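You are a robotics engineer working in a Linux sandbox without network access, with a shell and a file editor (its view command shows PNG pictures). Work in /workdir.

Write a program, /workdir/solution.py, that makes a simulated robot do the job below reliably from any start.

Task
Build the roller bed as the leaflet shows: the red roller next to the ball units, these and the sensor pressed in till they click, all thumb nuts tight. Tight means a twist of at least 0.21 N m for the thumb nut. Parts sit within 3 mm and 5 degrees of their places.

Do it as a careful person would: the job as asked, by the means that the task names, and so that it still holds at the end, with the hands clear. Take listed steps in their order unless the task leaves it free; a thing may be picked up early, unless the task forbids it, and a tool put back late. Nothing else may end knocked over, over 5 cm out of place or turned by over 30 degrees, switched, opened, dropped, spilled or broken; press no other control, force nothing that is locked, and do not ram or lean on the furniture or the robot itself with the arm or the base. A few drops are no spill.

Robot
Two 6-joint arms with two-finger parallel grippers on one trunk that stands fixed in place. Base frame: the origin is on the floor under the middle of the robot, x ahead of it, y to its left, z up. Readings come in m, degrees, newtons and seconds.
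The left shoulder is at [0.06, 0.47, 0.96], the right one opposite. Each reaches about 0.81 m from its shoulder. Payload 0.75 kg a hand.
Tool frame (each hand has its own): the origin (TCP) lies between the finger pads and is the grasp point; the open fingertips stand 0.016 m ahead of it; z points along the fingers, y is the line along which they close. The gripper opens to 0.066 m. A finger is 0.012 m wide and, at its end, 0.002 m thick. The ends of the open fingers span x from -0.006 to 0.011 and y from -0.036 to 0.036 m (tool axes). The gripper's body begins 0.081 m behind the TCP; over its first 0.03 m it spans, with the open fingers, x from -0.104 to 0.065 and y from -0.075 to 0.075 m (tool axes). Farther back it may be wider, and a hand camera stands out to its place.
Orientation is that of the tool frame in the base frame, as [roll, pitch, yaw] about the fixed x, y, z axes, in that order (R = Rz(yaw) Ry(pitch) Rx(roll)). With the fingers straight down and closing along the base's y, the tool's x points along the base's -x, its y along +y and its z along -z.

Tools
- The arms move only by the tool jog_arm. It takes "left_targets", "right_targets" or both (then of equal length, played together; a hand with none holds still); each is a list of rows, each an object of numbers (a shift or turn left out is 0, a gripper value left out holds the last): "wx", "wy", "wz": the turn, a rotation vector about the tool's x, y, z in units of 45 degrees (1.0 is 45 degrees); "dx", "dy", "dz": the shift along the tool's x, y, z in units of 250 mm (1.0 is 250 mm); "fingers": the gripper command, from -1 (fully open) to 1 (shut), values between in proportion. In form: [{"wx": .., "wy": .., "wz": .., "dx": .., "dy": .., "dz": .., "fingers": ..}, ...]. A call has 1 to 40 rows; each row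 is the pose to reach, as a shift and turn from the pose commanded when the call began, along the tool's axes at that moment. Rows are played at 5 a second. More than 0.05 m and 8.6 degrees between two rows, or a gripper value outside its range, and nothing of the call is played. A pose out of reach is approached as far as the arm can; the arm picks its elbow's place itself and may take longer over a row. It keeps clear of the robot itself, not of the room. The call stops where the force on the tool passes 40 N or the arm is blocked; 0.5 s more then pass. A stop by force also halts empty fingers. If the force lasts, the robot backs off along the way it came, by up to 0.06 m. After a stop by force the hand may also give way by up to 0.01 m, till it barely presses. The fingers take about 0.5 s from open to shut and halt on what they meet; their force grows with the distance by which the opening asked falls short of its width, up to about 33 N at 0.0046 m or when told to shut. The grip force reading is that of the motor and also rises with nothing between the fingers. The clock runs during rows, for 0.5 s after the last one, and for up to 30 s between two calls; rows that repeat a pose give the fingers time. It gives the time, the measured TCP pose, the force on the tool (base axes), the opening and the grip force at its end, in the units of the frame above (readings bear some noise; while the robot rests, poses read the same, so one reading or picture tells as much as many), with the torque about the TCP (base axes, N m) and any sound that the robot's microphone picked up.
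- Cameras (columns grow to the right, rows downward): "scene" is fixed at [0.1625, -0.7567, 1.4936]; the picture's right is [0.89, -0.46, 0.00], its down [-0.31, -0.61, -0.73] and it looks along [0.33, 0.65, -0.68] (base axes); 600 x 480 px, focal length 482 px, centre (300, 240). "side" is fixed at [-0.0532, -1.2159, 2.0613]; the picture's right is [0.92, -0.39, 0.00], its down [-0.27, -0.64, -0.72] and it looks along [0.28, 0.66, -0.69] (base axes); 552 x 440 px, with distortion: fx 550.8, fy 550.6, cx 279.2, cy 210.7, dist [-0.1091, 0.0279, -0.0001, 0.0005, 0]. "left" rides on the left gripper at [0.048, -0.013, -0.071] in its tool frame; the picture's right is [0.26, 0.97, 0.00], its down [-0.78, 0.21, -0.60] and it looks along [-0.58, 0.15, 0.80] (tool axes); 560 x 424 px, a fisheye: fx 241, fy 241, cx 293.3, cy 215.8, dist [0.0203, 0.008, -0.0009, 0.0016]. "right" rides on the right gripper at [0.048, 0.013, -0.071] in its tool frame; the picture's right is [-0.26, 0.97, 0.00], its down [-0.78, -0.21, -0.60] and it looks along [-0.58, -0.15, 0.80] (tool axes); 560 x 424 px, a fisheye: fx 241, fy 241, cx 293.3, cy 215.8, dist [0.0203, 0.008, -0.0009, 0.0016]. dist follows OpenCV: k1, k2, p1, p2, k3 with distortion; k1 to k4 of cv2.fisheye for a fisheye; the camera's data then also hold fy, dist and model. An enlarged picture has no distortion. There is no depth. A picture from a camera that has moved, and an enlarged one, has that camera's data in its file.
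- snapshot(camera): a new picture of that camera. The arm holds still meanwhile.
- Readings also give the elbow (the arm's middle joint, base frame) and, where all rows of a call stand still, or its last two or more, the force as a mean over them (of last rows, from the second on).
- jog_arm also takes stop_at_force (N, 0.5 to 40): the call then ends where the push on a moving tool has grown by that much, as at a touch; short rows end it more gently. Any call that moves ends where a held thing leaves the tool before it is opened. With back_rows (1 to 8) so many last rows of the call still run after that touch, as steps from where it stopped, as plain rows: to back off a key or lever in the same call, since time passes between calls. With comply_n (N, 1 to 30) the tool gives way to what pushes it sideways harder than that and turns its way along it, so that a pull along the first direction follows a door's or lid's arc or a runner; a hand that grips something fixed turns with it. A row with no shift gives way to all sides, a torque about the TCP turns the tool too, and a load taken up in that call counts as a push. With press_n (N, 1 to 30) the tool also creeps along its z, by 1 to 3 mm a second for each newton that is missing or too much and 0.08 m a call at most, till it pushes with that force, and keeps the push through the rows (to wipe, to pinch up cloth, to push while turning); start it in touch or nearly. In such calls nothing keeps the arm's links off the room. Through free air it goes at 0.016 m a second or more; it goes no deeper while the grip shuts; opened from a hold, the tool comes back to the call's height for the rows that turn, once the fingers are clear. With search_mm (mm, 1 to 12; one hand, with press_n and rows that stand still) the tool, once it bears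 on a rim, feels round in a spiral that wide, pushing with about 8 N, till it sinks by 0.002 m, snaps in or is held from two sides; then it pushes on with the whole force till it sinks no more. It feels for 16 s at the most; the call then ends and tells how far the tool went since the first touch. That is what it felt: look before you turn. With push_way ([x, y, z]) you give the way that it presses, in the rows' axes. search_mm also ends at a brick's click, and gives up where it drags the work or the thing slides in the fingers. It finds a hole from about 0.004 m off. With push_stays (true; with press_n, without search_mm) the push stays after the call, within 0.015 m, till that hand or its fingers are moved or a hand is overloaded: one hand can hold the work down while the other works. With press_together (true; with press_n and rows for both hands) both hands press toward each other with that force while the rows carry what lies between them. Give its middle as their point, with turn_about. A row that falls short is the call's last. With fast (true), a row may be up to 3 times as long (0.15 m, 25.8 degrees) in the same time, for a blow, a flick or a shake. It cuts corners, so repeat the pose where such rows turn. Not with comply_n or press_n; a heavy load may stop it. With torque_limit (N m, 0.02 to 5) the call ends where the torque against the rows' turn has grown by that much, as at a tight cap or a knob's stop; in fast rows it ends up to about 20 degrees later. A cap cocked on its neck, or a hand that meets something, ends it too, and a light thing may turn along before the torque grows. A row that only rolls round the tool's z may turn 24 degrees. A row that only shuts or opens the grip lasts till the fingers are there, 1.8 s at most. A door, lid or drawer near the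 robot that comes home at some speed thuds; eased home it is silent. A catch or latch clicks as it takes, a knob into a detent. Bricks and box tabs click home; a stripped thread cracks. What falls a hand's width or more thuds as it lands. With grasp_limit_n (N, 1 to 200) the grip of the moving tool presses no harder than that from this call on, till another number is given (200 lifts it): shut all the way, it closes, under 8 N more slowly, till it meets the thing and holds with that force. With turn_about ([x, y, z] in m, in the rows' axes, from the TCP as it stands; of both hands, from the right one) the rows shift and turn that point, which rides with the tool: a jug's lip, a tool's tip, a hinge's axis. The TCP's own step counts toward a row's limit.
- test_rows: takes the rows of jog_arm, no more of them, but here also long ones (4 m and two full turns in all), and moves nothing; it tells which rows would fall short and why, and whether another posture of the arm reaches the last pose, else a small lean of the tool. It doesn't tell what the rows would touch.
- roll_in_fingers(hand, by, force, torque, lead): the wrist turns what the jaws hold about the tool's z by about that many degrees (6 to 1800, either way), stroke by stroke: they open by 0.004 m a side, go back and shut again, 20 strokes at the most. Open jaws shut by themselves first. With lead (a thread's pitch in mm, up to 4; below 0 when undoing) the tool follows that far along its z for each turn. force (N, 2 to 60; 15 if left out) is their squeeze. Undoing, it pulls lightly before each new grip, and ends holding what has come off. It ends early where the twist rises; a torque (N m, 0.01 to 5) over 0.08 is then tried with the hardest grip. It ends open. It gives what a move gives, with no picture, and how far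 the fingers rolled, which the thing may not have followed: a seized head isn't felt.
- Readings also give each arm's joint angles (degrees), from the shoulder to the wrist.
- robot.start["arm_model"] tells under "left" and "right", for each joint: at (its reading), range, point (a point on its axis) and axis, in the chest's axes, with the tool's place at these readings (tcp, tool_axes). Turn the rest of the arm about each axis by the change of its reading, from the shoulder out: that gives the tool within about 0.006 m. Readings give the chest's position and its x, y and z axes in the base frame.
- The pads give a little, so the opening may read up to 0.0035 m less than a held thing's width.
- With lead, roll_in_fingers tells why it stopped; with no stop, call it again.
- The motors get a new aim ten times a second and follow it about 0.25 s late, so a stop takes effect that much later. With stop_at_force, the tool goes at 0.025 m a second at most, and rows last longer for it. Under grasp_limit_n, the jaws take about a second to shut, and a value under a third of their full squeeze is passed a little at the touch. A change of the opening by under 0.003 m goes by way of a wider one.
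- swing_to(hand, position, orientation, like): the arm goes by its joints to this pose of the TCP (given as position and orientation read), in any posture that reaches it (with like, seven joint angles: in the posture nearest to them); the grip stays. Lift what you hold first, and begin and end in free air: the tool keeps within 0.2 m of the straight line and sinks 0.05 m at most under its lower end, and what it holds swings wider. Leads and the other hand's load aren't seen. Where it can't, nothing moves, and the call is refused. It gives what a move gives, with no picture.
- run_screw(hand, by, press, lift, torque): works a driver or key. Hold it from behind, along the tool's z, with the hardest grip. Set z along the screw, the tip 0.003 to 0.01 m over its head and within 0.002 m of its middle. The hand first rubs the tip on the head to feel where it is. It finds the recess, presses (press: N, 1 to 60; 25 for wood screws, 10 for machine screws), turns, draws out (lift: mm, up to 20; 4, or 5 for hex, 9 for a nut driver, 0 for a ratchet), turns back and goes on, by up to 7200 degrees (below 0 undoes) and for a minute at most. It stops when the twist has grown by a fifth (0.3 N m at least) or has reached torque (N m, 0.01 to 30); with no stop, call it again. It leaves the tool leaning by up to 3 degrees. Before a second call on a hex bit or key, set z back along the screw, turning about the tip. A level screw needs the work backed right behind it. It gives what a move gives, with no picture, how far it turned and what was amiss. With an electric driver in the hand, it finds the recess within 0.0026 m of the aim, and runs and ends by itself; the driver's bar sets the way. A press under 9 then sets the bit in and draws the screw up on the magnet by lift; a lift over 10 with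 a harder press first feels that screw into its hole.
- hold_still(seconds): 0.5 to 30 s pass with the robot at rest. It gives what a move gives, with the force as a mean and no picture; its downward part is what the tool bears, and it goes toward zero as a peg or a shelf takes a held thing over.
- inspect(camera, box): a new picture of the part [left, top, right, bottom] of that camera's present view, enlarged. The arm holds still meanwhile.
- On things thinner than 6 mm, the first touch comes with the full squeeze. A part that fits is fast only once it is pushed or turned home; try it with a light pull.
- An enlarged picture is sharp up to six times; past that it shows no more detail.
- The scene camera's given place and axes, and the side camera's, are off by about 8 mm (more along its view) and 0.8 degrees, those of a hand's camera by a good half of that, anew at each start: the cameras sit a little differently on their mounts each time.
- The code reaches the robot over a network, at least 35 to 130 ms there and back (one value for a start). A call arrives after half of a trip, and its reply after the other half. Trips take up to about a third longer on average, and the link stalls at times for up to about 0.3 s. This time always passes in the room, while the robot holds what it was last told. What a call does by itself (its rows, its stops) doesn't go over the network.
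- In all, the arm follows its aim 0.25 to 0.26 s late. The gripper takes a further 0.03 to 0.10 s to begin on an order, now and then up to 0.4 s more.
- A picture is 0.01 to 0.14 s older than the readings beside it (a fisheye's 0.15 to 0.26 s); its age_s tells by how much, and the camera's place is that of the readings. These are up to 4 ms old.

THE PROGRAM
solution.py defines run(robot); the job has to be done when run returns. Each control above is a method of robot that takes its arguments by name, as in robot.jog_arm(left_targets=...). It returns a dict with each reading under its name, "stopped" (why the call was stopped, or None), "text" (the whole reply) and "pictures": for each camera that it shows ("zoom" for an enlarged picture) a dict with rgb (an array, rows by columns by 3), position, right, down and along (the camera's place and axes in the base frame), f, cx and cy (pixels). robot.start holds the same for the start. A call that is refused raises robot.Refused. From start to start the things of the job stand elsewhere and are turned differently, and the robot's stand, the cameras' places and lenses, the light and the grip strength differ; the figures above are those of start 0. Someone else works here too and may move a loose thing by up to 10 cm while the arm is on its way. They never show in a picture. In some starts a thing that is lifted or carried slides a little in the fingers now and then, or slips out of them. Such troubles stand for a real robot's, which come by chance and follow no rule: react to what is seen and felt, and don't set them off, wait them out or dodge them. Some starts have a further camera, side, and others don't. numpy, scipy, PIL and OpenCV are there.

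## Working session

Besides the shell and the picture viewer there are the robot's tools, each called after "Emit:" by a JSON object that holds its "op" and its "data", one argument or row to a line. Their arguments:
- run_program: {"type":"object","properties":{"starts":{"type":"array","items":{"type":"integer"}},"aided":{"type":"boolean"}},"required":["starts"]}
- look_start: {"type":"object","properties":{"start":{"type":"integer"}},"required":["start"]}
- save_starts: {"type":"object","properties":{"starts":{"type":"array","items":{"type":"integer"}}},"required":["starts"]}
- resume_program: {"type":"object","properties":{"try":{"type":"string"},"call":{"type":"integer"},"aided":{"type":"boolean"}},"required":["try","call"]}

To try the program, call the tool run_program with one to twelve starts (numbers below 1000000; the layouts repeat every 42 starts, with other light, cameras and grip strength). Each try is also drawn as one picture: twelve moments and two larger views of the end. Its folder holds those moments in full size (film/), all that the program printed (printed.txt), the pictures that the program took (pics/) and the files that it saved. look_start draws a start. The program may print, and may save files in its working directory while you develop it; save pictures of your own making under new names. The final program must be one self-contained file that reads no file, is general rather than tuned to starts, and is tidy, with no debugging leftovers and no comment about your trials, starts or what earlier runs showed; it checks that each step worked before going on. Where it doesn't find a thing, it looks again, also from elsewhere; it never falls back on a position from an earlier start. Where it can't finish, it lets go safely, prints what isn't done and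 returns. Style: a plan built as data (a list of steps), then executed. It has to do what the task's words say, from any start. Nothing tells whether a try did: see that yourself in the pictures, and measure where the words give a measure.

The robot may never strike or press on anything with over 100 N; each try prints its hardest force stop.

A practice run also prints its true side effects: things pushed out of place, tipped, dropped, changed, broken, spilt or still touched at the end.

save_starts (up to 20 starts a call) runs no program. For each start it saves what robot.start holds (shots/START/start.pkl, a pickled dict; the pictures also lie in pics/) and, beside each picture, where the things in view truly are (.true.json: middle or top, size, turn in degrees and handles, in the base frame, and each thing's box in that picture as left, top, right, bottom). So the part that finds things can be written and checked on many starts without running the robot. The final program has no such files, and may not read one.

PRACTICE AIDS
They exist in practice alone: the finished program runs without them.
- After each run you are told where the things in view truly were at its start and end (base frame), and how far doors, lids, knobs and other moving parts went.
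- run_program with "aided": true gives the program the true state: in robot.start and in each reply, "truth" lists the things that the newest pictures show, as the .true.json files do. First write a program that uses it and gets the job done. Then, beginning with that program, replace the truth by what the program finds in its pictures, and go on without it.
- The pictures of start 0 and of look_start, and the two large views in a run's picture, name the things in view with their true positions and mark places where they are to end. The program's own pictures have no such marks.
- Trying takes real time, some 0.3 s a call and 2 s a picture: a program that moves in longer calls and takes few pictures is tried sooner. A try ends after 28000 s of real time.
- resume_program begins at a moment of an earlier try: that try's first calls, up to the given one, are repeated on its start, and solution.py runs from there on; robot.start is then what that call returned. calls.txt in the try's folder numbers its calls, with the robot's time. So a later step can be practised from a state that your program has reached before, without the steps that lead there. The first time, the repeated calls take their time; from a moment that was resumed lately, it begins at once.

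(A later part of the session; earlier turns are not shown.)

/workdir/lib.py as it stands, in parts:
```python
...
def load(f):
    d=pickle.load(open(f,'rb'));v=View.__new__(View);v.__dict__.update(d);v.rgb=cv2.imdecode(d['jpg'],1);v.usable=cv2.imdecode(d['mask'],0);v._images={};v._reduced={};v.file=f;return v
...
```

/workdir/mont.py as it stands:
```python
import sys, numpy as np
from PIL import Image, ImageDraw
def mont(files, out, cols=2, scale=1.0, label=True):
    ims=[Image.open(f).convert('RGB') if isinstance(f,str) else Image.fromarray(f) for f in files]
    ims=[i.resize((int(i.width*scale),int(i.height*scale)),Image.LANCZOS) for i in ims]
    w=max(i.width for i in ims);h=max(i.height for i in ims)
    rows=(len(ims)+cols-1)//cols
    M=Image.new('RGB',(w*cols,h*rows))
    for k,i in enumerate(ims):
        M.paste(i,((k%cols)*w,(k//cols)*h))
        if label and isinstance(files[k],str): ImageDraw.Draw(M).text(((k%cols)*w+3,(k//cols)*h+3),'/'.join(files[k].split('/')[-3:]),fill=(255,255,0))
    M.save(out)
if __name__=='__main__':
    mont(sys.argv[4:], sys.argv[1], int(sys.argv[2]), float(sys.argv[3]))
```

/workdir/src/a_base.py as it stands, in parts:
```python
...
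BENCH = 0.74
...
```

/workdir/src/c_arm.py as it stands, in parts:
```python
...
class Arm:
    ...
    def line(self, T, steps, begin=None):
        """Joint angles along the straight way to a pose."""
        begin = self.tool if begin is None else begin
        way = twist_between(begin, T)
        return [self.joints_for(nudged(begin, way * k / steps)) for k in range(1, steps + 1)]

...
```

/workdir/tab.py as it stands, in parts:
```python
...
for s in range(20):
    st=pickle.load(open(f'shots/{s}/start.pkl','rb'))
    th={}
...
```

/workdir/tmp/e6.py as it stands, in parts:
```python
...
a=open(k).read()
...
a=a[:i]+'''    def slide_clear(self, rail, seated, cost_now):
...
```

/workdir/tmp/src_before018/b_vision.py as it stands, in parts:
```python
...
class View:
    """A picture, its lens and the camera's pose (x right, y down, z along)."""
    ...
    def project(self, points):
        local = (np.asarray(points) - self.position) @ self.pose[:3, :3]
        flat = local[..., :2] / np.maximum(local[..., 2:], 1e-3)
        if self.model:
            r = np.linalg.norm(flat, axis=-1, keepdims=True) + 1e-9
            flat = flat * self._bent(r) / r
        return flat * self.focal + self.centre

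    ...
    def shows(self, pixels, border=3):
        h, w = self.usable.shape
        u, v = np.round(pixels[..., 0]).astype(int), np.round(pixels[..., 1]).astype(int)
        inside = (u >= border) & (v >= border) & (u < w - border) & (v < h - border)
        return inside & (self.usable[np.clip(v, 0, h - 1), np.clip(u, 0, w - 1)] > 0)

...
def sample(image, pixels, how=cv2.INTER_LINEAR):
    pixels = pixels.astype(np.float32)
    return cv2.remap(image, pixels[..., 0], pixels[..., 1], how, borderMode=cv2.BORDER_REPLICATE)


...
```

```bash
cd /workdir && cat src/i_skills.py
```

```text
# ---------------------------------------------------------------- handling

RING = [(0, 0)] + [(r * np.cos(a), r * np.sin(a)) for r in (1.0, 2.0) for a in np.arange(7) * 2.69 + r]


def pushing(newtons):
    return np.array([0, 0, -newtons, 0, 0, 0.0])


def working_point(arm, thing):
    """The point of a thing, in its own axes, that this arm has to bring to its place."""
    return np.array([-arm.side * STUD_X * MM * (thing.kind is RAIL), 0, 0])


def jaws_level(in_hand):
    """The tool's pose in the axes of a round thing, spun so that the jaws close along the thing's y."""
    grip = inv(in_hand)
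    return pose(turn=rot_z(np.pi / 2 - heading(grip[:, 1]))) @ grip


class Handler(Planner):
    """Picks things up, carries them, threads them in and lets them go."""

    def holds(self, arm):
        kind = self.held[arm][0].kind
        return -4.5 * MM < arm.opening - kind.width < (6.5 if kind is RAIL else 2.5) * MM

    def hold(self, arm, thing, T):
        self.held[arm] = thing, inv(arm.tool) @ T
        arm.tip, arm.load = apply(self.held[arm][1], working_point(arm, thing)), thing.kind.weight

    def unhand(self, arm):
        if arm in self.held:
            thing, in_hand = self.held.pop(arm)
            thing.pose = arm.tool @ in_hand
        arm.tip, arm.load = PAD, 0.0

    def close_look(self, arm, thing, reach, spread=None):
        """Fits a thing in an enlarged picture of what is near the hand."""
        at = apply(thing.pose, 0.9 * working_point(arm, thing) + thing.kind.middle)
        view = arm.look(at, reach + (0.04 if thing.kind is RAIL else thing.kind.radius + 0.006))
        fit = self.refit(thing, view, reach, spread)
        dbg("close", arm.hand, thing.kind.name, "%.2f n %d" % (fit.score, fit.count), tw(thing.pose, fit.pose))
        keep(view, "close", items=[(NAMES[id(thing.kind)], fit.pose), ("FRAME", self.frame)])
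        return fit

    def look_in_hand(self, arm):
        """Notes how the thing now sits in the fingers."""
        thing, in_hand = self.held[arm]
        if not self.holds(arm):
            raise Trouble(f"the {thing.kind.name} has left the fingers")
        pads, jaws = apply(arm.tool, PAD), arm.tool[:3, 1]
        spread = spread_of(2, 2, 5, 12) * ((1, 1, 1, 0.6, 0.1, 0.25) if thing.kind is RAIL else 1)
        believed = thing.pose = arm.tool @ in_hand
        fit = self.close_look(arm, thing, 3 * MM, spread)
        if fit.score < 0.55:
            turns = range(-60, 61, 10) if thing.kind in SMALL else range(-15, 16, 5)
            poses = [shifted(turned_about(believed, pads, rot(jaws * a * DEG)), z * MM * UP)
                     for a in turns for z in (-10, -5, 0, 5)]
            view = arm.look(pads, min(thing.kind.radius, 0.07) + 0.02)
            fit = max(fit, match(view, thing.kind, poses, 0.012, spread, (), 6), key=lambda fit: fit.score)
            dbg("wider", "%.2f" % fit.score, tw(believed, fit.pose))
            keep(view, "wider", items=[(NAMES[id(thing.kind)], fit.pose)])
        if fit.score < 0.3:
            raise Trouble(f"the {thing.kind.name} is not to be made out in the fingers")
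        self.hold(arm, thing, fit.pose)

    def grasp(self, thing, grips):
        """Shuts the fingers on a thing. grips: for each arm, the tool's pose and the opening."""
        kind, goals, seen = thing.kind, {}, {}
        for arm, (T, opening) in grips.items():
            self.travel(arm, backed(T, 0.035), opening, alone=len(grips) == 1)
        self.astray = thing
        for arm, (T, _) in grips.items():
            fit = self.close_look(arm, thing, 0.012)
            seen[arm] = squared(kind, fit.pose)
            core = apply(inv(thing.pose) @ T, PAD) * (1 if kind is RAIL else UP)
            shift = apply(seen[arm], core) - apply(thing.pose, core)
            if fit.score < 0.35 or norm(shift) > 0.012:
                raise Trouble(f"the {kind.name} is not under the hand")
            turn = rot_between(long_axis(kind, thing.pose), long_axis(kind, seen[arm]))
            goals[arm] = shifted(turned_about(T, apply(T, PAD), turn), shift)
        for height, across, upward in ((0.018, 1.2 * MM, 4 * MM), (0, 0.9 * MM, 1.0 * MM)):
            stage = {arm: backed(T, height) for arm, T in goals.items()}
            glide(stage, 0.03)
            settle(stage, across, upward, 4)
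        dbg("at grip", *[arm.miss(T) / MM for arm, T in goals.items()])
        if any(norm(arm.miss(T)) > 5 * MM for arm, T in goals.items()):
            raise Trouble(f"the fingers do not get round the {kind.name}")
        set_fingers(grips, 0.0, 4)
        for arm, T in seen.items():
            jaws = arm.tool[:3, 1]
            self.hold(arm, thing, T if kind is RAIL else shifted(T, jaws * (jaws @ (arm.tool - T)[:3, 3])))
        dbg("shut", [arm.opening / MM for arm in grips])
        if not all(self.holds(arm) for arm in grips):
            raise Trouble(f"the fingers have missed the {kind.name}")

    def pick(self, thing, grips):
        self.grasp(thing, grips)
        self.lift(grips, 0.012, 0.02)
        self.lift(grips, 0.028)
        for arm in grips:
            self.look_in_hand(arm)

    def lift(self, arms, height, speed=0.06):
        glide({arm: within_reach(arm, shifted(arm.tool, height * UP)) for arm in arms}, speed, rest=1)

    def let_go(self, openings):
        for arm in openings:
            self.unhand(arm)
        move({arm: [(arm.aim(arm.q), None)] + [(arm.aim(arm.q), opening)] * 4 for arm, opening in openings.items()})
        glide({arm: within_reach(arm, backed(arm.tool, 0.035)) for arm in openings}, 0.03, rest=1)

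    def aimed(self, arm, T, goal):
        """The tool pose near T that gives the held thing the goal's place and axis."""
        thing, in_hand = self.held[arm]
        axis = (T @ in_hand)[:3, 2]
        turn = rotvec(rot_between(axis, goal[:3, 2] * np.sign(axis @ goal[:3, 2])))
        T = nudged(T, np.r_[0, 0, 0, goal[:3, 0] * (turn @ goal[:3, 0]) if thing.kind is RAIL else turn])
        return shifted(T, apply(goal, working_point(arm, thing)) - apply(T, arm.tip))

    def thread_in(self, thing, tools, seat):
        """Lowers a held thing onto its seat. Where it catches, it is lifted, seen anew and tried a little aside."""
        def above(height, aside=0, arms=tools):
            return {arm: shifted(self.aimed(arm, tools[arm], self.frame @ seat.pose), height * UP + aside)
                    for arm in arms}

        def caught():
            return [arm for arm, T in above(passed).items() if arm.miss(T)[2] < 0]

        for ledge in seat.ledges:
            passed, stuck = 5.5 * MM if thing.kind in ROLLERS else ledge - 3.2 * MM, list(tools)
            for x, y in RING:
                aside = self.frame[:3, :3] @ (x, y, 0) * MM * (1 if ledge == seat.ledges[0] else 0.6)
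                if ledge == seat.ledges[0]:
                    glide(above(ledge + 4 * MM, 0, stuck), 0.04)
                    for arm in stuck:
                        self.sight_frame(arm)
                        self.look_in_hand(arm)
                hover = above(ledge + 2.5 * MM, aside, stuck)
                glide(hover, 0.02)
                settle(hover, 0.45 * MM, 1.5 * MM, 8 if ledge == seat.ledges[0] else 2)
                dbg("hover", *[arm.miss(T) / MM for arm, T in hover.items()], true_of(self, thing))
                for push in (0, 3):
                    glide(above(max(passed - 5 * MM, 0), aside), 0.012, push=pushing(push))
                    dbg("lowered" if not push else "pushed", *[arm.miss(T) / MM for arm, T in above(0).items()], *[arm.force for arm in tools])
                    stuck = caught()
                    if not stuck:
                        break
                if not stuck:
                    break
            else:
                raise Trouble(f"the {thing.kind.name} does not go in")
        glide(above(-0.5 * MM), 0.025, push=pushing(1))
        dbg("down", *[arm.miss(T) / MM for arm, T in above(0).items()], *[arm.force for arm in tools])

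    def press(self, arm, T, forces):
        """Pushes harder and harder toward a pose till a click is heard."""
        for force in forces:
            if not arm.heard_click:
                play({arm: arm.along([arm.joints_for(T)], push=pushing(force), rest=3)[:-1]})
                dbg("press", force, arm.miss(T) / MM, arm.force)

    def place(self, arm, seat):
        """Takes the held round thing to a seat and leaves it there."""
        thing, in_hand = self.held[arm]
        goal = shifted(self.frame @ seat.pose, 1.5 * MM * UP)
        cost, T, opening = self.best_of(arm, spun(thing.kind, goal, jaws_level(in_hand), True), thing)
        if cost == np.inf:
            raise Trouble(f"the {thing.kind.name} sits badly in the fingers")
        self.travel(arm, within_reach(arm, shifted(T, (max(seat.ledges, default=0) + 0.02) * UP)))
        arm.heard_click = False
        if seat.ledges:
            self.thread_in(thing, {arm: T}, seat)
        else:
            self.look_in_hand(arm)
            glide({arm: self.aimed(arm, T, shifted(goal, -4.5 * MM * UP))}, 0.02)
            dbg("set down", arm.miss(self.aimed(arm, T, self.frame @ seat.pose)) / MM, arm.force)
        if seat.ledges and thing.kind in PEGS:
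            self.press(arm, self.aimed(arm, T, self.frame @ seat.pose), (6, 11, 16, 21))
            if arm.heard_click:
                self.build_in(thing, seat)
        self.let_go({arm: opening})

    def build_in(self, thing, seat):
        thing.pose, thing.built_in, seat.holder, self.astray = self.frame @ seat.pose, True, thing, None

    def bring(self, thing, goals, spare_seats=()):
        """Takes a round thing to one of these seats, setting it down and gripping it anew where it has to."""
        for legs in range(6):
            arm, T, opening, seat = self.next_leg(thing, goals, spare_seats, legs)
            self.pick(thing, {arm: (T, opening)})
            self.place(arm, seat)
            if seat in goals:
                return arm
            self.study(thing)
        raise Trouble(f"the {thing.kind.name} cannot be turned the right way")

    def put_down(self):
        """Lays down what is held, just as it is held: on a free part of the bench, a rail just beside the wall."""
        arms = list(self.held)
        arm, thing = arms[0], self.held[arms[0]][0]
        _, y, z = apply(inv(self.frame) @ arm.tool, arm.tip) / MM
        with contextlib.suppress(Trouble):
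            if thing.kind is not RAIL:
                self.lift(arms, 0.02)
                self.travel(arm, self.over_free_spot(arm))
            elif z > STUD_TOP and 50 < abs(y) < 110:
                aside = self.frame[:3, 1] * (np.sign(y) * (35 if abs(y) < 85 else 120) - y) * MM
                glide({arm: within_reach(arm, shifted(arm.tool, aside)) for arm in arms}, 0.03)
        goals = {}
        for arm in arms:
            skin = apply(arm.tool @ self.held[arm][1], thing.kind.skin)
            near = skin[np.linalg.norm(skin - arm.tool[:3, 3], axis=1) < 0.09]
            points = np.vstack([near, apply(arm.tool, hand_points(round(arm.opening / MM))[0])])
            drop = next(d for d in np.arange(0, 1, MM) if self.gaps(points - d * UP).min() < MM)
            goals[arm] = within_reach(arm, shifted(arm.tool, -drop * UP))
        glide(goals, 0.03)

    def free_hands(self):
        """After a mishap: lays down what is still held, opens the fingers and draws the hands up."""
        for arm in list(self.held):
            if not self.holds(arm):
                self.unhand(arm)
        if self.held:
            with contextlib.suppress(Trouble):
                self.put_down()
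        low = [arm for arm in self.arms if arm in self.held or arm.tool[2, 3] < BENCH + 0.12]
        if low:
            self.let_go({arm: min(arm.opening + 0.009, FULL_OPENING) for arm in low})


# ---------------------------------------------------------------- building

THREAD_PITCH = 1.0 * MM
SNUG_TORQUE, FIRM_TORQUE, TIGHT_TORQUE = 0.15, 0.33, 0.25     # N m; the last is enough where the grip slips sooner
SHORT_STROKE = 22.5


class Fitter(Handler):
    """The skills that the leaflet's steps call for."""

    def sits(self, thing, seat, slack=3 * MM):
        """Looks, from more sides if need be, whether a thing is on its seat."""
        kind = thing.kind
        for aside in (0, 45, -45):
            middle = apply(self.frame @ seat.pose, kind.middle)
            arm = self.arm_at_hand(middle)
            self.face(arm, middle, 0.17 + 1.1 * kind.radius, aside, 35, 0, 20)
            self.sight_frame(arm)
            view, goal = arm.look(middle, kind.radius + 0.02), self.frame @ seat.pose
            spread = spread_of(2, 2, 2, 20 if kind is NUT else 2)
            fit = match(view, kind, [goal, thing.pose], 1.5 * MM, spread, self.screens(thing))
            askew = np.arccos(min(1, abs(long_axis(kind, fit.pose) @ long_axis(kind, goal))))
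            dbg("seated?", kind.name, "%.2f" % fit.score, (inv(self.frame) @ fit.pose - seat.pose)[:3, 3] / MM, "%.1f" % (askew / DEG))
            keep(view, "seated", items=[(NAMES[id(kind)], fit.pose)])
            if fit.score > 0.4 and norm((fit.pose - goal)[:3, 3]) < slack and askew < min(5 * DEG, 4 * MM / kind.radius):
                return True
        return False

    def confirm(self, thing, seat):
        if not self.sits(thing, seat):
            raise Trouble(f"the {thing.kind.name} does not sit right")
        self.build_in(thing, seat)

    def begun(self, kind, seat):
        """The small part that stands on a seat without being fast yet, if there is one."""
        goal = self.frame @ seat.pose
        return next((t for t in self.loose(kind) if norm((t.pose - goal)[:2, 3]) < 6 * MM and t.pose[2, 2] > 0.97), None)

    def on_bed(self, thing):
        own = apply(inv(self.frame) @ thing.pose, thing.kind.skin) / MM
        return bool(thing.kind.width) and np.any((np.abs(own[:, 0]) < 160) & (np.abs(own[:, 1]) < 78))

    def choose(self, kind, seat):
        """Picks the part for a seat, takes whatever else lies loose on the frame off it, and studies the part."""
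        if not self.loose(kind):
            self.survey(self.frame[:3, 3])
        if not self.loose(kind):
            raise Trouble(f"no {kind.name} is to be found")
        goal = (self.frame @ seat.pose)[:3, 3]
        thing = min(self.loose(kind), key=lambda t: t.tries - 3 * self.on_bed(t)
                    + (t.middle[0] if kind is RAIL else norm(t.middle - goal)))
        thing.tries += 1
        for other in self.loose():
            if other is not thing and other.kind is not RAIL and self.on_bed(other):
                self.study(other)
                if self.on_bed(other):
                    self.bring(other, self.stations(other))
        self.study(thing)
        return thing

    def fit_peg(self, kind, seat):
        peg = self.begun(kind, seat)
        if peg is None or peg.tries % 3 == 2:
            peg = self.choose(kind, seat)
            self.bring(peg, [seat])
        if not peg.built_in:
            peg.tries += 1
            self.press_from_above(peg, seat)

    def press_from_above(self, peg, seat):
        """Presses a peg home with the fingertips on its top."""
        self.astray, opening = peg, 6 * MM
        if not self.sits(peg, seat, 6 * MM):
            raise Trouble(f"the {peg.kind.name} is not in its hole")
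        top, arm = apply(self.frame @ seat.pose, peg.kind.high * UP), self.right
        turns = [leaning(azimuth * DEG, lean * DEG) for azimuth in range(0, 360, 10) for lean in range(0, 31, 5)]
        poses = np.array([pinch(top - turn[:, 2] * 2.5 * MM, turn) for turn in turns])
        T = poses[np.argmin(self.effort(arm, poses) + [9 * (self.hand_room(P, opening) < -3 * MM) for P in poses])]
        self.travel(arm, shifted(T, 0.04 * UP), opening)
        glide({arm: shifted(T, 8 * MM * UP)}, 0.03)
        settle({arm: shifted(T, 8 * MM * UP)})
        arm.heard_click = False
        glide({arm: T}, 0.012)
        self.press(arm, T, (6, 12, 18, 24))
        if arm.heard_click:
            self.build_in(peg, seat)
        self.let_go({arm: opening})
        if not peg.built_in:
            raise Trouble(f"the {peg.kind.name} does not click")

    def fit_roller(self, kind, seat):
        roller = self.choose(kind, seat)
        self.bring(roller, [seat], [slot(x) for x in SLOTS if x * MM < seat.pose[0, 3] - MM])
        self.confirm(roller, seat)

    def fit_rail(self, kind, seat):
        rail = self.choose(kind, seat)
        for may_slide in (True, True, False):
            if rail.pose[:3, 0] @ self.frame[:3, 0] < 0:
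                rail.pose = rail.pose @ pose(turn=rot_z(np.pi))
            start, goal = rail.pose, self.frame @ seat.pose
            grips = {arm: self.rail_grip(arm, rail, [start, goal]) for arm in self.arms}
            cost = sum(cost for cost, _, _ in grips.values())
            if cost < 14 or not may_slide or not self.slide_clear(rail, goal, cost):
                break
            self.study(rail)
        if cost == np.inf:
            raise Trouble("there is no room to grip the rail")
        self.pick(rail, {arm: (start @ grip, opening) for arm, (_, grip, opening) in grips.items()})
        over = shifted(goal, (seat.ledges[0] + 0.014) * UP)
        for T in (pose(np.r_[start[:2, 3], over[2, 3]], rot_z(heading(start[:, 0]))), over):
            glide({arm: T @ grip for arm, (_, grip, _) in grips.items()}, 0.07)
        self.thread_in(rail, {arm: goal @ grip for arm, (_, grip, _) in grips.items()}, seat)
        self.let_go({arm: opening + 4 * MM for arm, (_, _, opening) in grips.items()})
        self.confirm(rail, seat)

    def slide_clear(self, rail, seated, cost_now):
        """Slides a rail with one hand to where two can grip it better. Tells whether there was such a place."""
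        along, across = (inv(self.frame) @ rail.pose)[:2, 3]
        places = []
        for y, x in itertools.product((0.135, 0.15, 0.18, 0.21), (0, along, -0.05, 0.05)):
            goal = self.frame @ pose((x, np.sign(across) * y, 0))
            way = twist_between(rail.pose, goal)
            swept = np.vstack([apply(nudged(rail.pose, way * k), RAIL.skin) for k in (0.4, 0.7, 1)])
            if self.gaps(swept + 5 * MM * UP, [rail]).min() > 2 * MM:
                poses = [goal @ pose((0, off * MM, 0)) for off in (-5, 5)] + [seated]
                cost = sum(self.rail_grip(arm, rail, poses)[0] for arm in self.arms) * 2 / 3 + 8 * norm(way[:3])
                places += [(cost, goal)] * bool(cost < cost_now - 4)
        for _, goal in sorted(places, key=lambda place: place[0])[:4]:
            grips = {arm: self.rail_grip(arm, rail, [rail.pose, goal], (0, -12, 12, -20, 20)) for arm in self.arms}
            arm, (cost, grip, opening) = min(grips.items(), key=lambda item: item[1][0])
            if cost < np.inf:
                dbg("slide", (inv(self.frame) @ rail.pose)[:2, 3] / MM, (inv(self.frame) @ goal)[:2, 3] / MM)
                self.grasp(rail, {arm: (rail.pose @ grip, opening)})
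                glide({arm: goal @ grip}, 0.03)
                self.let_go({arm: opening})
                return True
        return False

    def fit_nut(self, kind, seat):
        nut = self.begun(kind, seat)
        if nut is None:
            nut = self.choose(kind, seat)
            self.bring(nut, [Seat(seat.pose[:3, 3] / MM + THREAD * UP, None, [STUD_TOP - NUT_SEAT - THREAD])])
        self.tighten(nut, seat)
        self.confirm(nut, seat)

    def tighten(self, nut, seat):
        """Runs a nut down its stud in long strokes, then turns it in short slow ones till the torque is there."""
        def tool(spin, sunk=0.0):
            return pose(nut.pose[:3, 3] - sunk * UP, rot_z(spin * DEG)) @ grip

        def spin_now():
            middle = (first + last) / 2
            return middle + wrap(heading((arm.tool @ inv(grip))[:, 0]) / DEG - middle, 360)

        def arc(end, pace, pitch=0.0):
            spins = np.linspace(spin_now(), end, 2 + int(abs(end - spin_now()) / pace))
            return [arm.joints_for(tool(spin, (spins[0] - spin) / 360 * pitch)) for spin in spins[1:]]

        def look():
            fit = self.close_look(arm, nut, 3 * MM, spread_of(2, 3, 2, 20))
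            if fit.score < 0.4 or norm((fit.pose - self.frame @ seat.pose)[:2, 3]) > 5 * MM:
                self.astray = nut
                raise Trouble("the nut is not on its stud")
            nut.pose = pose(fit.pose[:3, 3], rot_z(heading(fit.pose[:, 0])))
            return heading(fit.pose[:, 0]) / DEG

        self.astray, opening = None, NUT.width + 12 * MM
        arm, grip, last, first = self.strokes(nut, self.frame @ seat.pose)
        nut.pose = pose(np.r_[(self.frame @ seat.pose)[:2, 3], nut.pose[2, 3]])
        self.travel(arm, backed(tool(last), 0.03), opening)
        look()
        glide({arm: tool(last)}, 0.03)
        phase, turned, slow, stops, slips = look(), 0.0, 0, 0, 0
        for _ in range(200):
            start = last + SHORT_STROKE if slow else first
            move({arm: arm.along(arc(start, 15), opening, rest=2)}, fast=True)
            settle({arm: tool(start)}, 1.0 * MM, 1.5 * MM, 4 if slow else 2)
            set_fingers([arm], 0.0)
            high = (nut.pose - self.frame @ seat.pose)[2, 3] > 4.5 * MM
            path = arm.along(arc(last, 2.5 if slow else 8, THREAD_PITCH), 0.0, pushing(3 * high), rest=2)
            limit = SNUG_TORQUE if not slow else TIGHT_TORQUE if slips > 1 else FIRM_TORQUE
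            reason = play({arm: path[:-1]}, torque_limit=limit) or ""
            stopped = "torque" in reason or "twist" in reason
            turn = start - spin_now()
            dbg("stroke %.0f of %.0f" % (turn, start - last), limit, stopped, arm.miss(tool(spin_now())) / MM, arm.force, arm.torque, "%.1f" % (arm.opening / MM), arm.reply[arm.hand + "_grasp_force"])
            set_fingers([arm], opening)
            arm.anchor()
            before, phase = phase, look()
            slipped = abs(wrap(before - turn - phase, 360 / LOBES)) > 10
            dbg("nut", "%.1f" % wrap(before - turn - phase, 45), (inv(self.frame) @ nut.pose - seat.pose)[:3, 3] / MM, true_of(self, nut))
            stops = stops + 1 if slow and stopped else stops * slipped
            slips += bool(slow and slipped and not stopped)
            slow, turned = 4 if stopped or slipped else max(slow - 1, 0), turned + turn
            if stops == 2:
                return self.let_go({arm: opening})
            if turned > 360 * (THREAD + 5) or slips > 8:
                break
        raise Trouble("the nut does not come tight")

    def recover(self, seats):
        """After a mishap: frees the hands, seeks what went astray and makes sure of the rollers."""
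        self.free_hands()
        thing, self.astray = self.astray, None
        if thing in self.loose():
            self.seek(thing)
        if thing and thing.kind not in SMALL and not any(t.kind is RAIL and t.built_in for t in self.things):
            for seat in seats:
                if seat.holder and seat.holder.kind in ROLLERS and not self.sits(seat.holder, seat):
                    seat.holder.built_in, seat.holder = False, None
```

```bash
cd /workdir && cat dev.py build.sh; cat exp/x0.py; cat exp/map.py; cat exp/pl.py; cat exp/m12.py; cat exp/sv.py
```

```text
import pickle,time,os
np.set_printoptions(precision=2,suppress=True,linewidth=200)
_LOG=open('log.txt','w');_NOW=[0,0]
def dbg(*a):
    print('[%d %.0f %.0f]'%(_NOW[0],_NOW[1],time.process_time()),*a,file=_LOG,flush=True)
class Spy:
    def __init__(s,robot):
        s._r=robot;s.start=dict(robot.start);s.Refused=robot.Refused;s.truth=list(robot.start.get('truth') or [])
        s.start['pictures']=dict(s.start.get('pictures') or {})
        for h in HANDS:
            if h not in s.start['pictures']: s.start['pictures'].update(s.snapshot(camera=h)['pictures'])
    def __getattr__(s,name):
        f=getattr(s._r,name)
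        def call(**k):
            _NOW[0]+=1;r=f(**k);_NOW[1]=r.get('time',_NOW[1])
            if r.get('truth'): s.truth=r['truth']
            if r.get('stopped'): dbg('STOPPED',name,r['stopped'])
            for l in r['text'].split('\n'):
                if 'sound' in l or 'heard' in l: dbg('SOUND',l)
            return r
        return call
_VIEWS=[0]
def keep(view,tag,**extra):
    os.makedirs('v',exist_ok=True);_VIEWS[0]+=1
    d={k:v for k,v in view.__dict__.items() if not k.startswith('_') and k not in('rgb','usable')}
    d.update(extra,jpg=cv2.imencode('.jpg',view.rgb,[cv2.IMWRITE_JPEG_QUALITY,97,cv2.IMWRITE_JPEG_SAMPLING_FACTOR,cv2.IMWRITE_JPEG_SAMPLING_FACTOR_444])[1],mask=cv2.imencode('.png',view.usable)[1],call=_NOW[0])
    pickle.dump(d,open('v/%03d_%s.pkl'%(_VIEWS[0],tag),'wb'))
#!/bin/sh
cd /workdir; cat src/*.py dev.py "$@" > solution.py; python3 -m py_compile solution.py
KINDS={'steel roller':STEEL_ROLLER,'brake roller':RED_ROLLER,'guide rail':RAIL,'ball unit':BALL_UNIT,'pallet sensor':SENSOR,'thumb nut':NUT,'roller rest':REST,'nut board':BOARD}
NAMES={id(globals()[k]):k for k in 'FRAME BOARD REST LEAFLET SENSOR BALL_UNIT NUT RED_ROLLER STEEL_ROLLER RAIL'.split()}
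def from_truth(ts):
    out=[]
    for t in ts:
        k=KINDS.get(t['name'])
        if k is None: continue
        R=rot_z(t['yaw']*DEG)
        if 'roller' in t['name'] and k is not REST: R=R@rot_x(np.pi/2)
        out.append(Thing(k,pose(np.array(t['centre'])-R@k.middle,R)))
    return out
def tw(A,B): return twist_between(A,B)*np.repeat([1000,1/DEG],3)
START=int(os.getcwd().split('start')[-1]) if 'start' in os.getcwd() else -1
def true_of(f,thing):
    for a,(t,h) in f.held.items(): t.pose=a.tool@h
    c=[t for t in f.robot.truth if KINDS.get(t['name']) is thing.kind and norm(t['centre']-thing.middle)<0.03]
    return ['%s y%.0f t%s'%(np.round(apply(inv(f.frame),t['centre'])*1000),t['yaw'],t.get('tilt')) for t in c]
from lib import *
ims=[]
for l in sys.argv[1:]:
    W=pickle.load(open('exp/worlds/%s.pkl'%l,'rb'));im=np.full((300,600,3),255,np.uint8)
    px=lambda P:np.int32(np.c_[300-P[:,1]*450,370-P[:,0]*450]*8)
    for k,T in [('FRAME',W['frame']),('DECK',np.eye(4))]+sorted(W['things'],key=lambda t:t[0] not in('BOARD','REST')):
        K=globals()[k];col={BLUE:(0,0,255),RED:(255,0,0),YELLOW:(200,160,0)}.get(K.colour,(0,0,0) if K.width else (170,170,170))
        for s in K.solids: cv2.polylines(im,[cv2.convexHull(px(apply(T,s)))],True,col,1,shift=3)
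    cv2.putText(im,l,(5,20),0,0.6,(0,0,0));ims.append(im)
    print(l,W['frame'][:2,3]*1000,[(np.round((inv(W['frame'])@T)[:2,3]*1000),round(wrap(heading((inv(W['frame'])@T)[:,0]),np.pi)/DEG)) for k,T in W['things'] if k=='RAIL'])
mont(ims,'tmp/a.png',2)
import sys,mock,numpy as np,pickle
np.set_printoptions(precision=1,suppress=True,linewidth=220)
def setup(s):
    ns=mock.space(s);r=mock.make(ns,s);f=ns['Fitter'](ns['Spy'](r));f.calibration.begin(ns['MOCK_FRAME']);f.things=[ns['Thing'](ns['BACKDROP'],ns['pose'](f.frame[:3,3])),ns['Thing'](ns['DECK'],np.eye(4))];f.survey();globals().update(ns);return f
def who(f,T,thing,gap=3.5):
    p,b=hand_points(round(thing.kind.width*1000+2*gap));out=[]
    for TT in (T,backed(T,0.02)):
        P=apply(TT,p)
        for t in f.standing([thing]):
            d=t.distance(P)-b;out.append((round(d.min()*1000,1),t.kind.name,tuple(int(v) for v in p[d.argmin()]*1000)))
        d=P[:,2]-BENCH-b;out.append((round(d.min()*1000,1),'bench',tuple(int(v) for v in p[d.argmin()]*1000)))
    return min(out)
__name__='x';exec(open('exp/m9.py').read())
for d in DS[int(sys.argv[1])::2]:
    c,vs=cell(d);c.sought_in_vain=[];c.upset=len(sys.argv)>2;tr=from_truth(all_truth(vs));t0=time.time();R={}
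    old=Lookout.recognise
    def rec(s,thing,*a):
        f=old(s,thing,*a);k=thing.kind;m=apply(f.pose,k.middle)
        e,i=min((norm(t.middle-m),i) for i,t in enumerate(tr) if t.kind is k)
        if e<0.018 or e>0.03+k.radius: key=(k.name,i if e<0.018 else -1);R[key]=max(R.get(key,0),f.score)
        return f
    Lookout.recognise=rec;c.take_stock(vs,0.62);Lookout.recognise=old
    miss=[(t.kind.name,np.round(t.middle,3)) for t in tr if min([norm(t.middle-u.middle) for u in c.things if u.kind is t.kind]+[1])>0.019]
    print(num(d),'%.0fs'%(time.time()-t0),len(c.things),miss,*['%s %s/%.2f'%(n[:5],'%.2f'%min([v for (k,i),v in R.items() if k==n and i>=0]),R.get((n,-1),0)) for n in('ball unit','steel roller','guide rail','thumb nut')])
"""cells for the surveys of full runs"""
exec(open('exp/ds.py').read());import lib,re
def cell2(d,lo=0,hi=80):
    c=Lookout.__new__(Lookout);c.held={};c.sought_in_vain=[];c.upset=False
    vs=[load(f) for f in sorted(glob.glob(d+'/v/*tile*')) if lo<=pickle.load(open(f,'rb'))['call']<=hi];c.calibration=type('C',(),dict(frame=vs[0].frame))
    p=[np.array(l.split('[')[-1].split(']')[0].split(),float) for l in open(d+'/log.txt') if '] leaflet' in l][-1]
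    f='exp/worlds/%d.pkl'%(num(d)%42);T=pose(p)
    if os.path.exists(f):
        W=pickle.load(open(f,'rb'));T=vs[0].frame@inv(W['frame'])@dict(W['things'])['LEAFLET'];c.note=(p,T[:3,3])
    c.leaflet=Thing(LEAFLET,T);c.things=[c.leaflet];return c,vs
```

View /workdir/tmp/a.png

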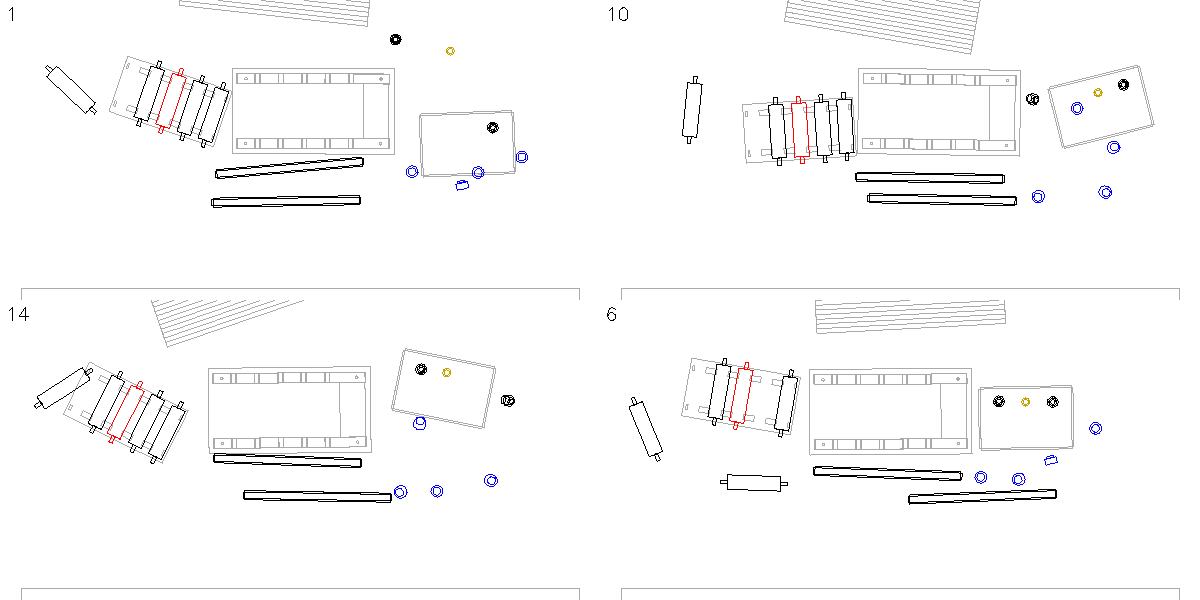

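```bash
cd /workdir && ls; ls shots | head -30; ls shots/1 shots/1/pics; cat lib.py | head -60; cat mock.py
```

```text
__pycache__
build.sh
dev.py
exp
lg
lib.py
mock.py
mont.py
pics
py
rng
runs
sc.py
shots
show.py
solution.py
src
start0
tab.py
tmp
0
1
10
11
12
13
14
15
16
17
18
19
2
3
4
5
6
7
8
9
shots/1:
pics
start.pkl

shots/1/pics:
000_left.json
000_left.png
000_left.true.json
000_right.json
000_right.png
000_right.true.json
000_scene.json
000_scene.png
000_scene.true.json
000_side.json
000_side.png
000_side.true.json
import glob,pickle,json,sys,time,os
import numpy as np
np.set_printoptions(precision=2,suppress=True,linewidth=200)
for _f in sorted(glob.glob('/workdir/src/*.py')): exec(compile(open(_f).read(),_f,'exec'))
exec(compile(open('/workdir/exp/fm.py').read(),'fm','exec'))
from mont import mont
def dbg(*a): pass
def keep(*a,**k): pass
def truth(s):
    th={}
    for f in glob.glob(f'/workdir/shots/{s}/pics/*.true.json'):
        for t in json.load(open(f))['things']: th[(t['name'],tuple(t['centre']))]=t
    return list(th.values())
def load(f):
    d=pickle.load(open(f,'rb'));v=View.__new__(View);v.__dict__.update(d);v.rgb=cv2.imdecode(d['jpg'],1);v.usable=cv2.imdecode(d['mask'],0);v._images={};v._reduced={};v.file=f;return v
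def views(pat): return [load(f) for f in sorted(glob.glob(pat))]
"""kinematic stand-in for the robot, to catch plain coding errors before a real try"""
import pickle,sys,os,numpy as np,json,glob
from scipy.spatial.transform import Rotation
def make(ns,s):
    class R:
        class Refused(Exception): pass
        def __init__(r):
            r.start=pickle.load(open(f'/workdir/shots/{s%42}/start.pkl','rb'));r.t=0;r.n=0;r.pics=0
            th={}
            for f in glob.glob(f'/workdir/shots/{s%42}/pics/*.true.json'):
                for t in json.load(open(f))['things']: th[(t['name'],tuple(t['centre']))]=t
            r.start['truth']=list(th.values());r.a={h:ns['Arm'](r,h) for h in('left','right')}
        def reply(r):
            d=dict(stopped=None,text='',time=r.t);r.n+=1
            for h,a in r.a.items():
                q=a.solve(a.command)
                if q is None: print('MOCK: command out of reach',h);q=a.read
                else: q=q+ns['SAG']*a.weight_torques(q)
                a.read=q;T=a.forward(q)
                d.update({h+'_position':T[:3,3].tolist(),h+'_orientation':Rotation.from_matrix(T[:3,:3]).as_euler('xyz',degrees=True).tolist(),h+'_joint angles':np.insert(np.degrees(q)*a.signs,2,0).tolist(),h+'_opening':a.opening,h+'_wrist_force':[0,0,0],h+'_torque':[0,0,0],h+'_grasp_force':0})
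            return d
        def jog_arm(r,**k):
            for h,a in r.a.items():
                rows=k.get(h+'_targets')
                if not rows: continue
                M=np.array([[0]*6]+[[w[x] for x in('dx','dy','dz','wx','wy','wz')] for w in rows])*np.repeat([.25,np.pi/4],3);D=np.diff(M,axis=0);f=3 if k.get('fast') else 1
                assert len(rows)<=40 and np.linalg.norm(D[:,:3],axis=1).max()<=.05*f and np.linalg.norm(D[:,3:],axis=1).max()<=np.radians(8.6*f)
                a.command=a.command@ns['nudged'](np.eye(4),M[-1]);n=len(rows)
                for w in rows:
                    if 'fingers' in w: a.opening=max(ns['WIDTH'][0],(1-w['fingers'])/2*.066)
            r.t+=.6+.2*n;d=r.reply()
            if ns.get('SNAP'): d['text']='a snap'
            if 'torque_limit' in k:
                r.strokes=getattr(r,'strokes',0)+1
                if r.strokes%6>2 or k['torque_limit']>.2: d['stopped']='the torque rose'
            return d
        def swing_to(r,hand,position,orientation,like=None):
            r.a[hand].command=ns['pose'](position,Rotation.from_euler('xyz',orientation,degrees=True).as_matrix());r.t+=2;return r.reply()
        def hold_still(r,seconds): r.t+=seconds;return r.reply()
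        def roll_in_fingers(r,**k): return r.reply()
        def snapshot(r,camera): r.pics+=1;return dict(stopped=None,text='',pictures={camera:r.start['pictures'][camera]})
        def inspect(r,camera,box): r.pics+=1;return dict(stopped=None,text='',pictures={'zoom':r.start['pictures'][camera]})
    return R()
def space(s,file='/workdir/solution.py'):
    d=f'/workdir/tmp/mock_start{s}';os.makedirs(d,exist_ok=True);os.chdir(d)
    ns={'__name__':'sol'};exec(compile(open(file).read(),file,'exec'),ns)
    W=pickle.load(open('/workdir/exp/worlds/%d.pkl'%(s%42),'rb'));F=W['frame'];F=ns['pose']((*F[:2,3],.74),ns['rot_z'](ns['heading'](F[:,0])))
    ns['fit_edges']=lambda views,shape,guess,*a,**k: ns['Fit'](F if shape is ns['FRAME'].shape else guess,np.eye(6)*1e6,0.8,600)
    ns['keep']=lambda *a,**k:None;ns['search_edges']=lambda v,sh,poses,*a,**k:list(poses);ns['MOCK_FRAME']=F
    ns['WIDTH']=[0.02];ns['likeness']=lambda *a:1.0;ns['shown']=lambda *a:1.0;L=ns['Lookout'];Fi=ns['Fitter'];ns['Spy'].__getattr__
    def match(view,kind,poses,*a):
        f=ns['Fit'](poses[0],np.eye(6)*1e6,0.8,600);f.edges=f.colours=.8;return f
    ns['match']=match
    def survey(c,near=None):
        if len(c.things)<6: c.things=[t for t in c.things if t.kind in(ns['BACKDROP'],ns['DECK'])]+[ns['Thing'](ns[k],T) for k,T in W['things']]
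    L.survey=survey;L.seek=lambda c,t:None;L.find_leaflet=lambda c:None;old=Fi.close_look
    def close_look(c,arm,thing,*a): ns['WIDTH'][0]=thing.kind.width;return old(c,arm,thing,*a)
    Fi.close_look=close_look;op=Fi.press
    def press(c,*a): ns['SNAP']=1;op(c,*a);ns['SNAP']=0
    Fi.press=press;L.recognise=lambda c,thing,sight,view,reach:match(view,thing.kind,[thing.pose])
    return ns
if __name__=='__main__':
    for s in map(int,sys.argv[1:]):
        ns=space(s);r=make(ns,s);ns['run'](r);print(s,'ok time %.0f calls %d pics %d'%(r.t,r.n,r.pics))
```

```bash
cd /workdir && cat > exp/b1.py <<'EOF'
from lib import *
ims=[]
for s in (1,10,14,3,7,6):
    st=pickle.load(open(f'shots/{s}/start.pkl','rb'));W=pickle.load(open(f'exp/worlds/{s}.pkl','rb'))
    x,y=np.meshgrid(np.arange(1.0,0.05,-0.003),np.arange(0.9,-0.9,-0.003),indexing='ij')
    P=np.stack([x,y,0*x+BENCH],-1);v=View(st['pictures']['scene']);px=v.project(P);im=sample(v.rgb,px)*v.shows(px)[...,None]
    for h in('left',):
        v=View(st['pictures'][h]);px=v.project(P);m=v.shows(px)&(im.sum(2)==0);im[m]=sample(v.rgb,px)[m]
    im=np.ascontiguousarray(im.astype(np.uint8))
    for xx in (0.2,0.25,0.3,0.35): r=int((1-xx)/0.003);cv2.line(im,(0,r),(40,r),(255,0,0));cv2.line(im,(290,r),(310,r),(255,0,0));cv2.putText(im,str(xx),(42,r+4),0,0.4,(255,0,0))
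    cv2.putText(im,'%d %.3f'%(s,W['frame'][0,3]),(5,20),0,0.6,(255,255,0));ims.append(im)
mont(ims,'tmp/a.png',2)
EOF
./py exp/b1.py
```

```text
(no output)
```

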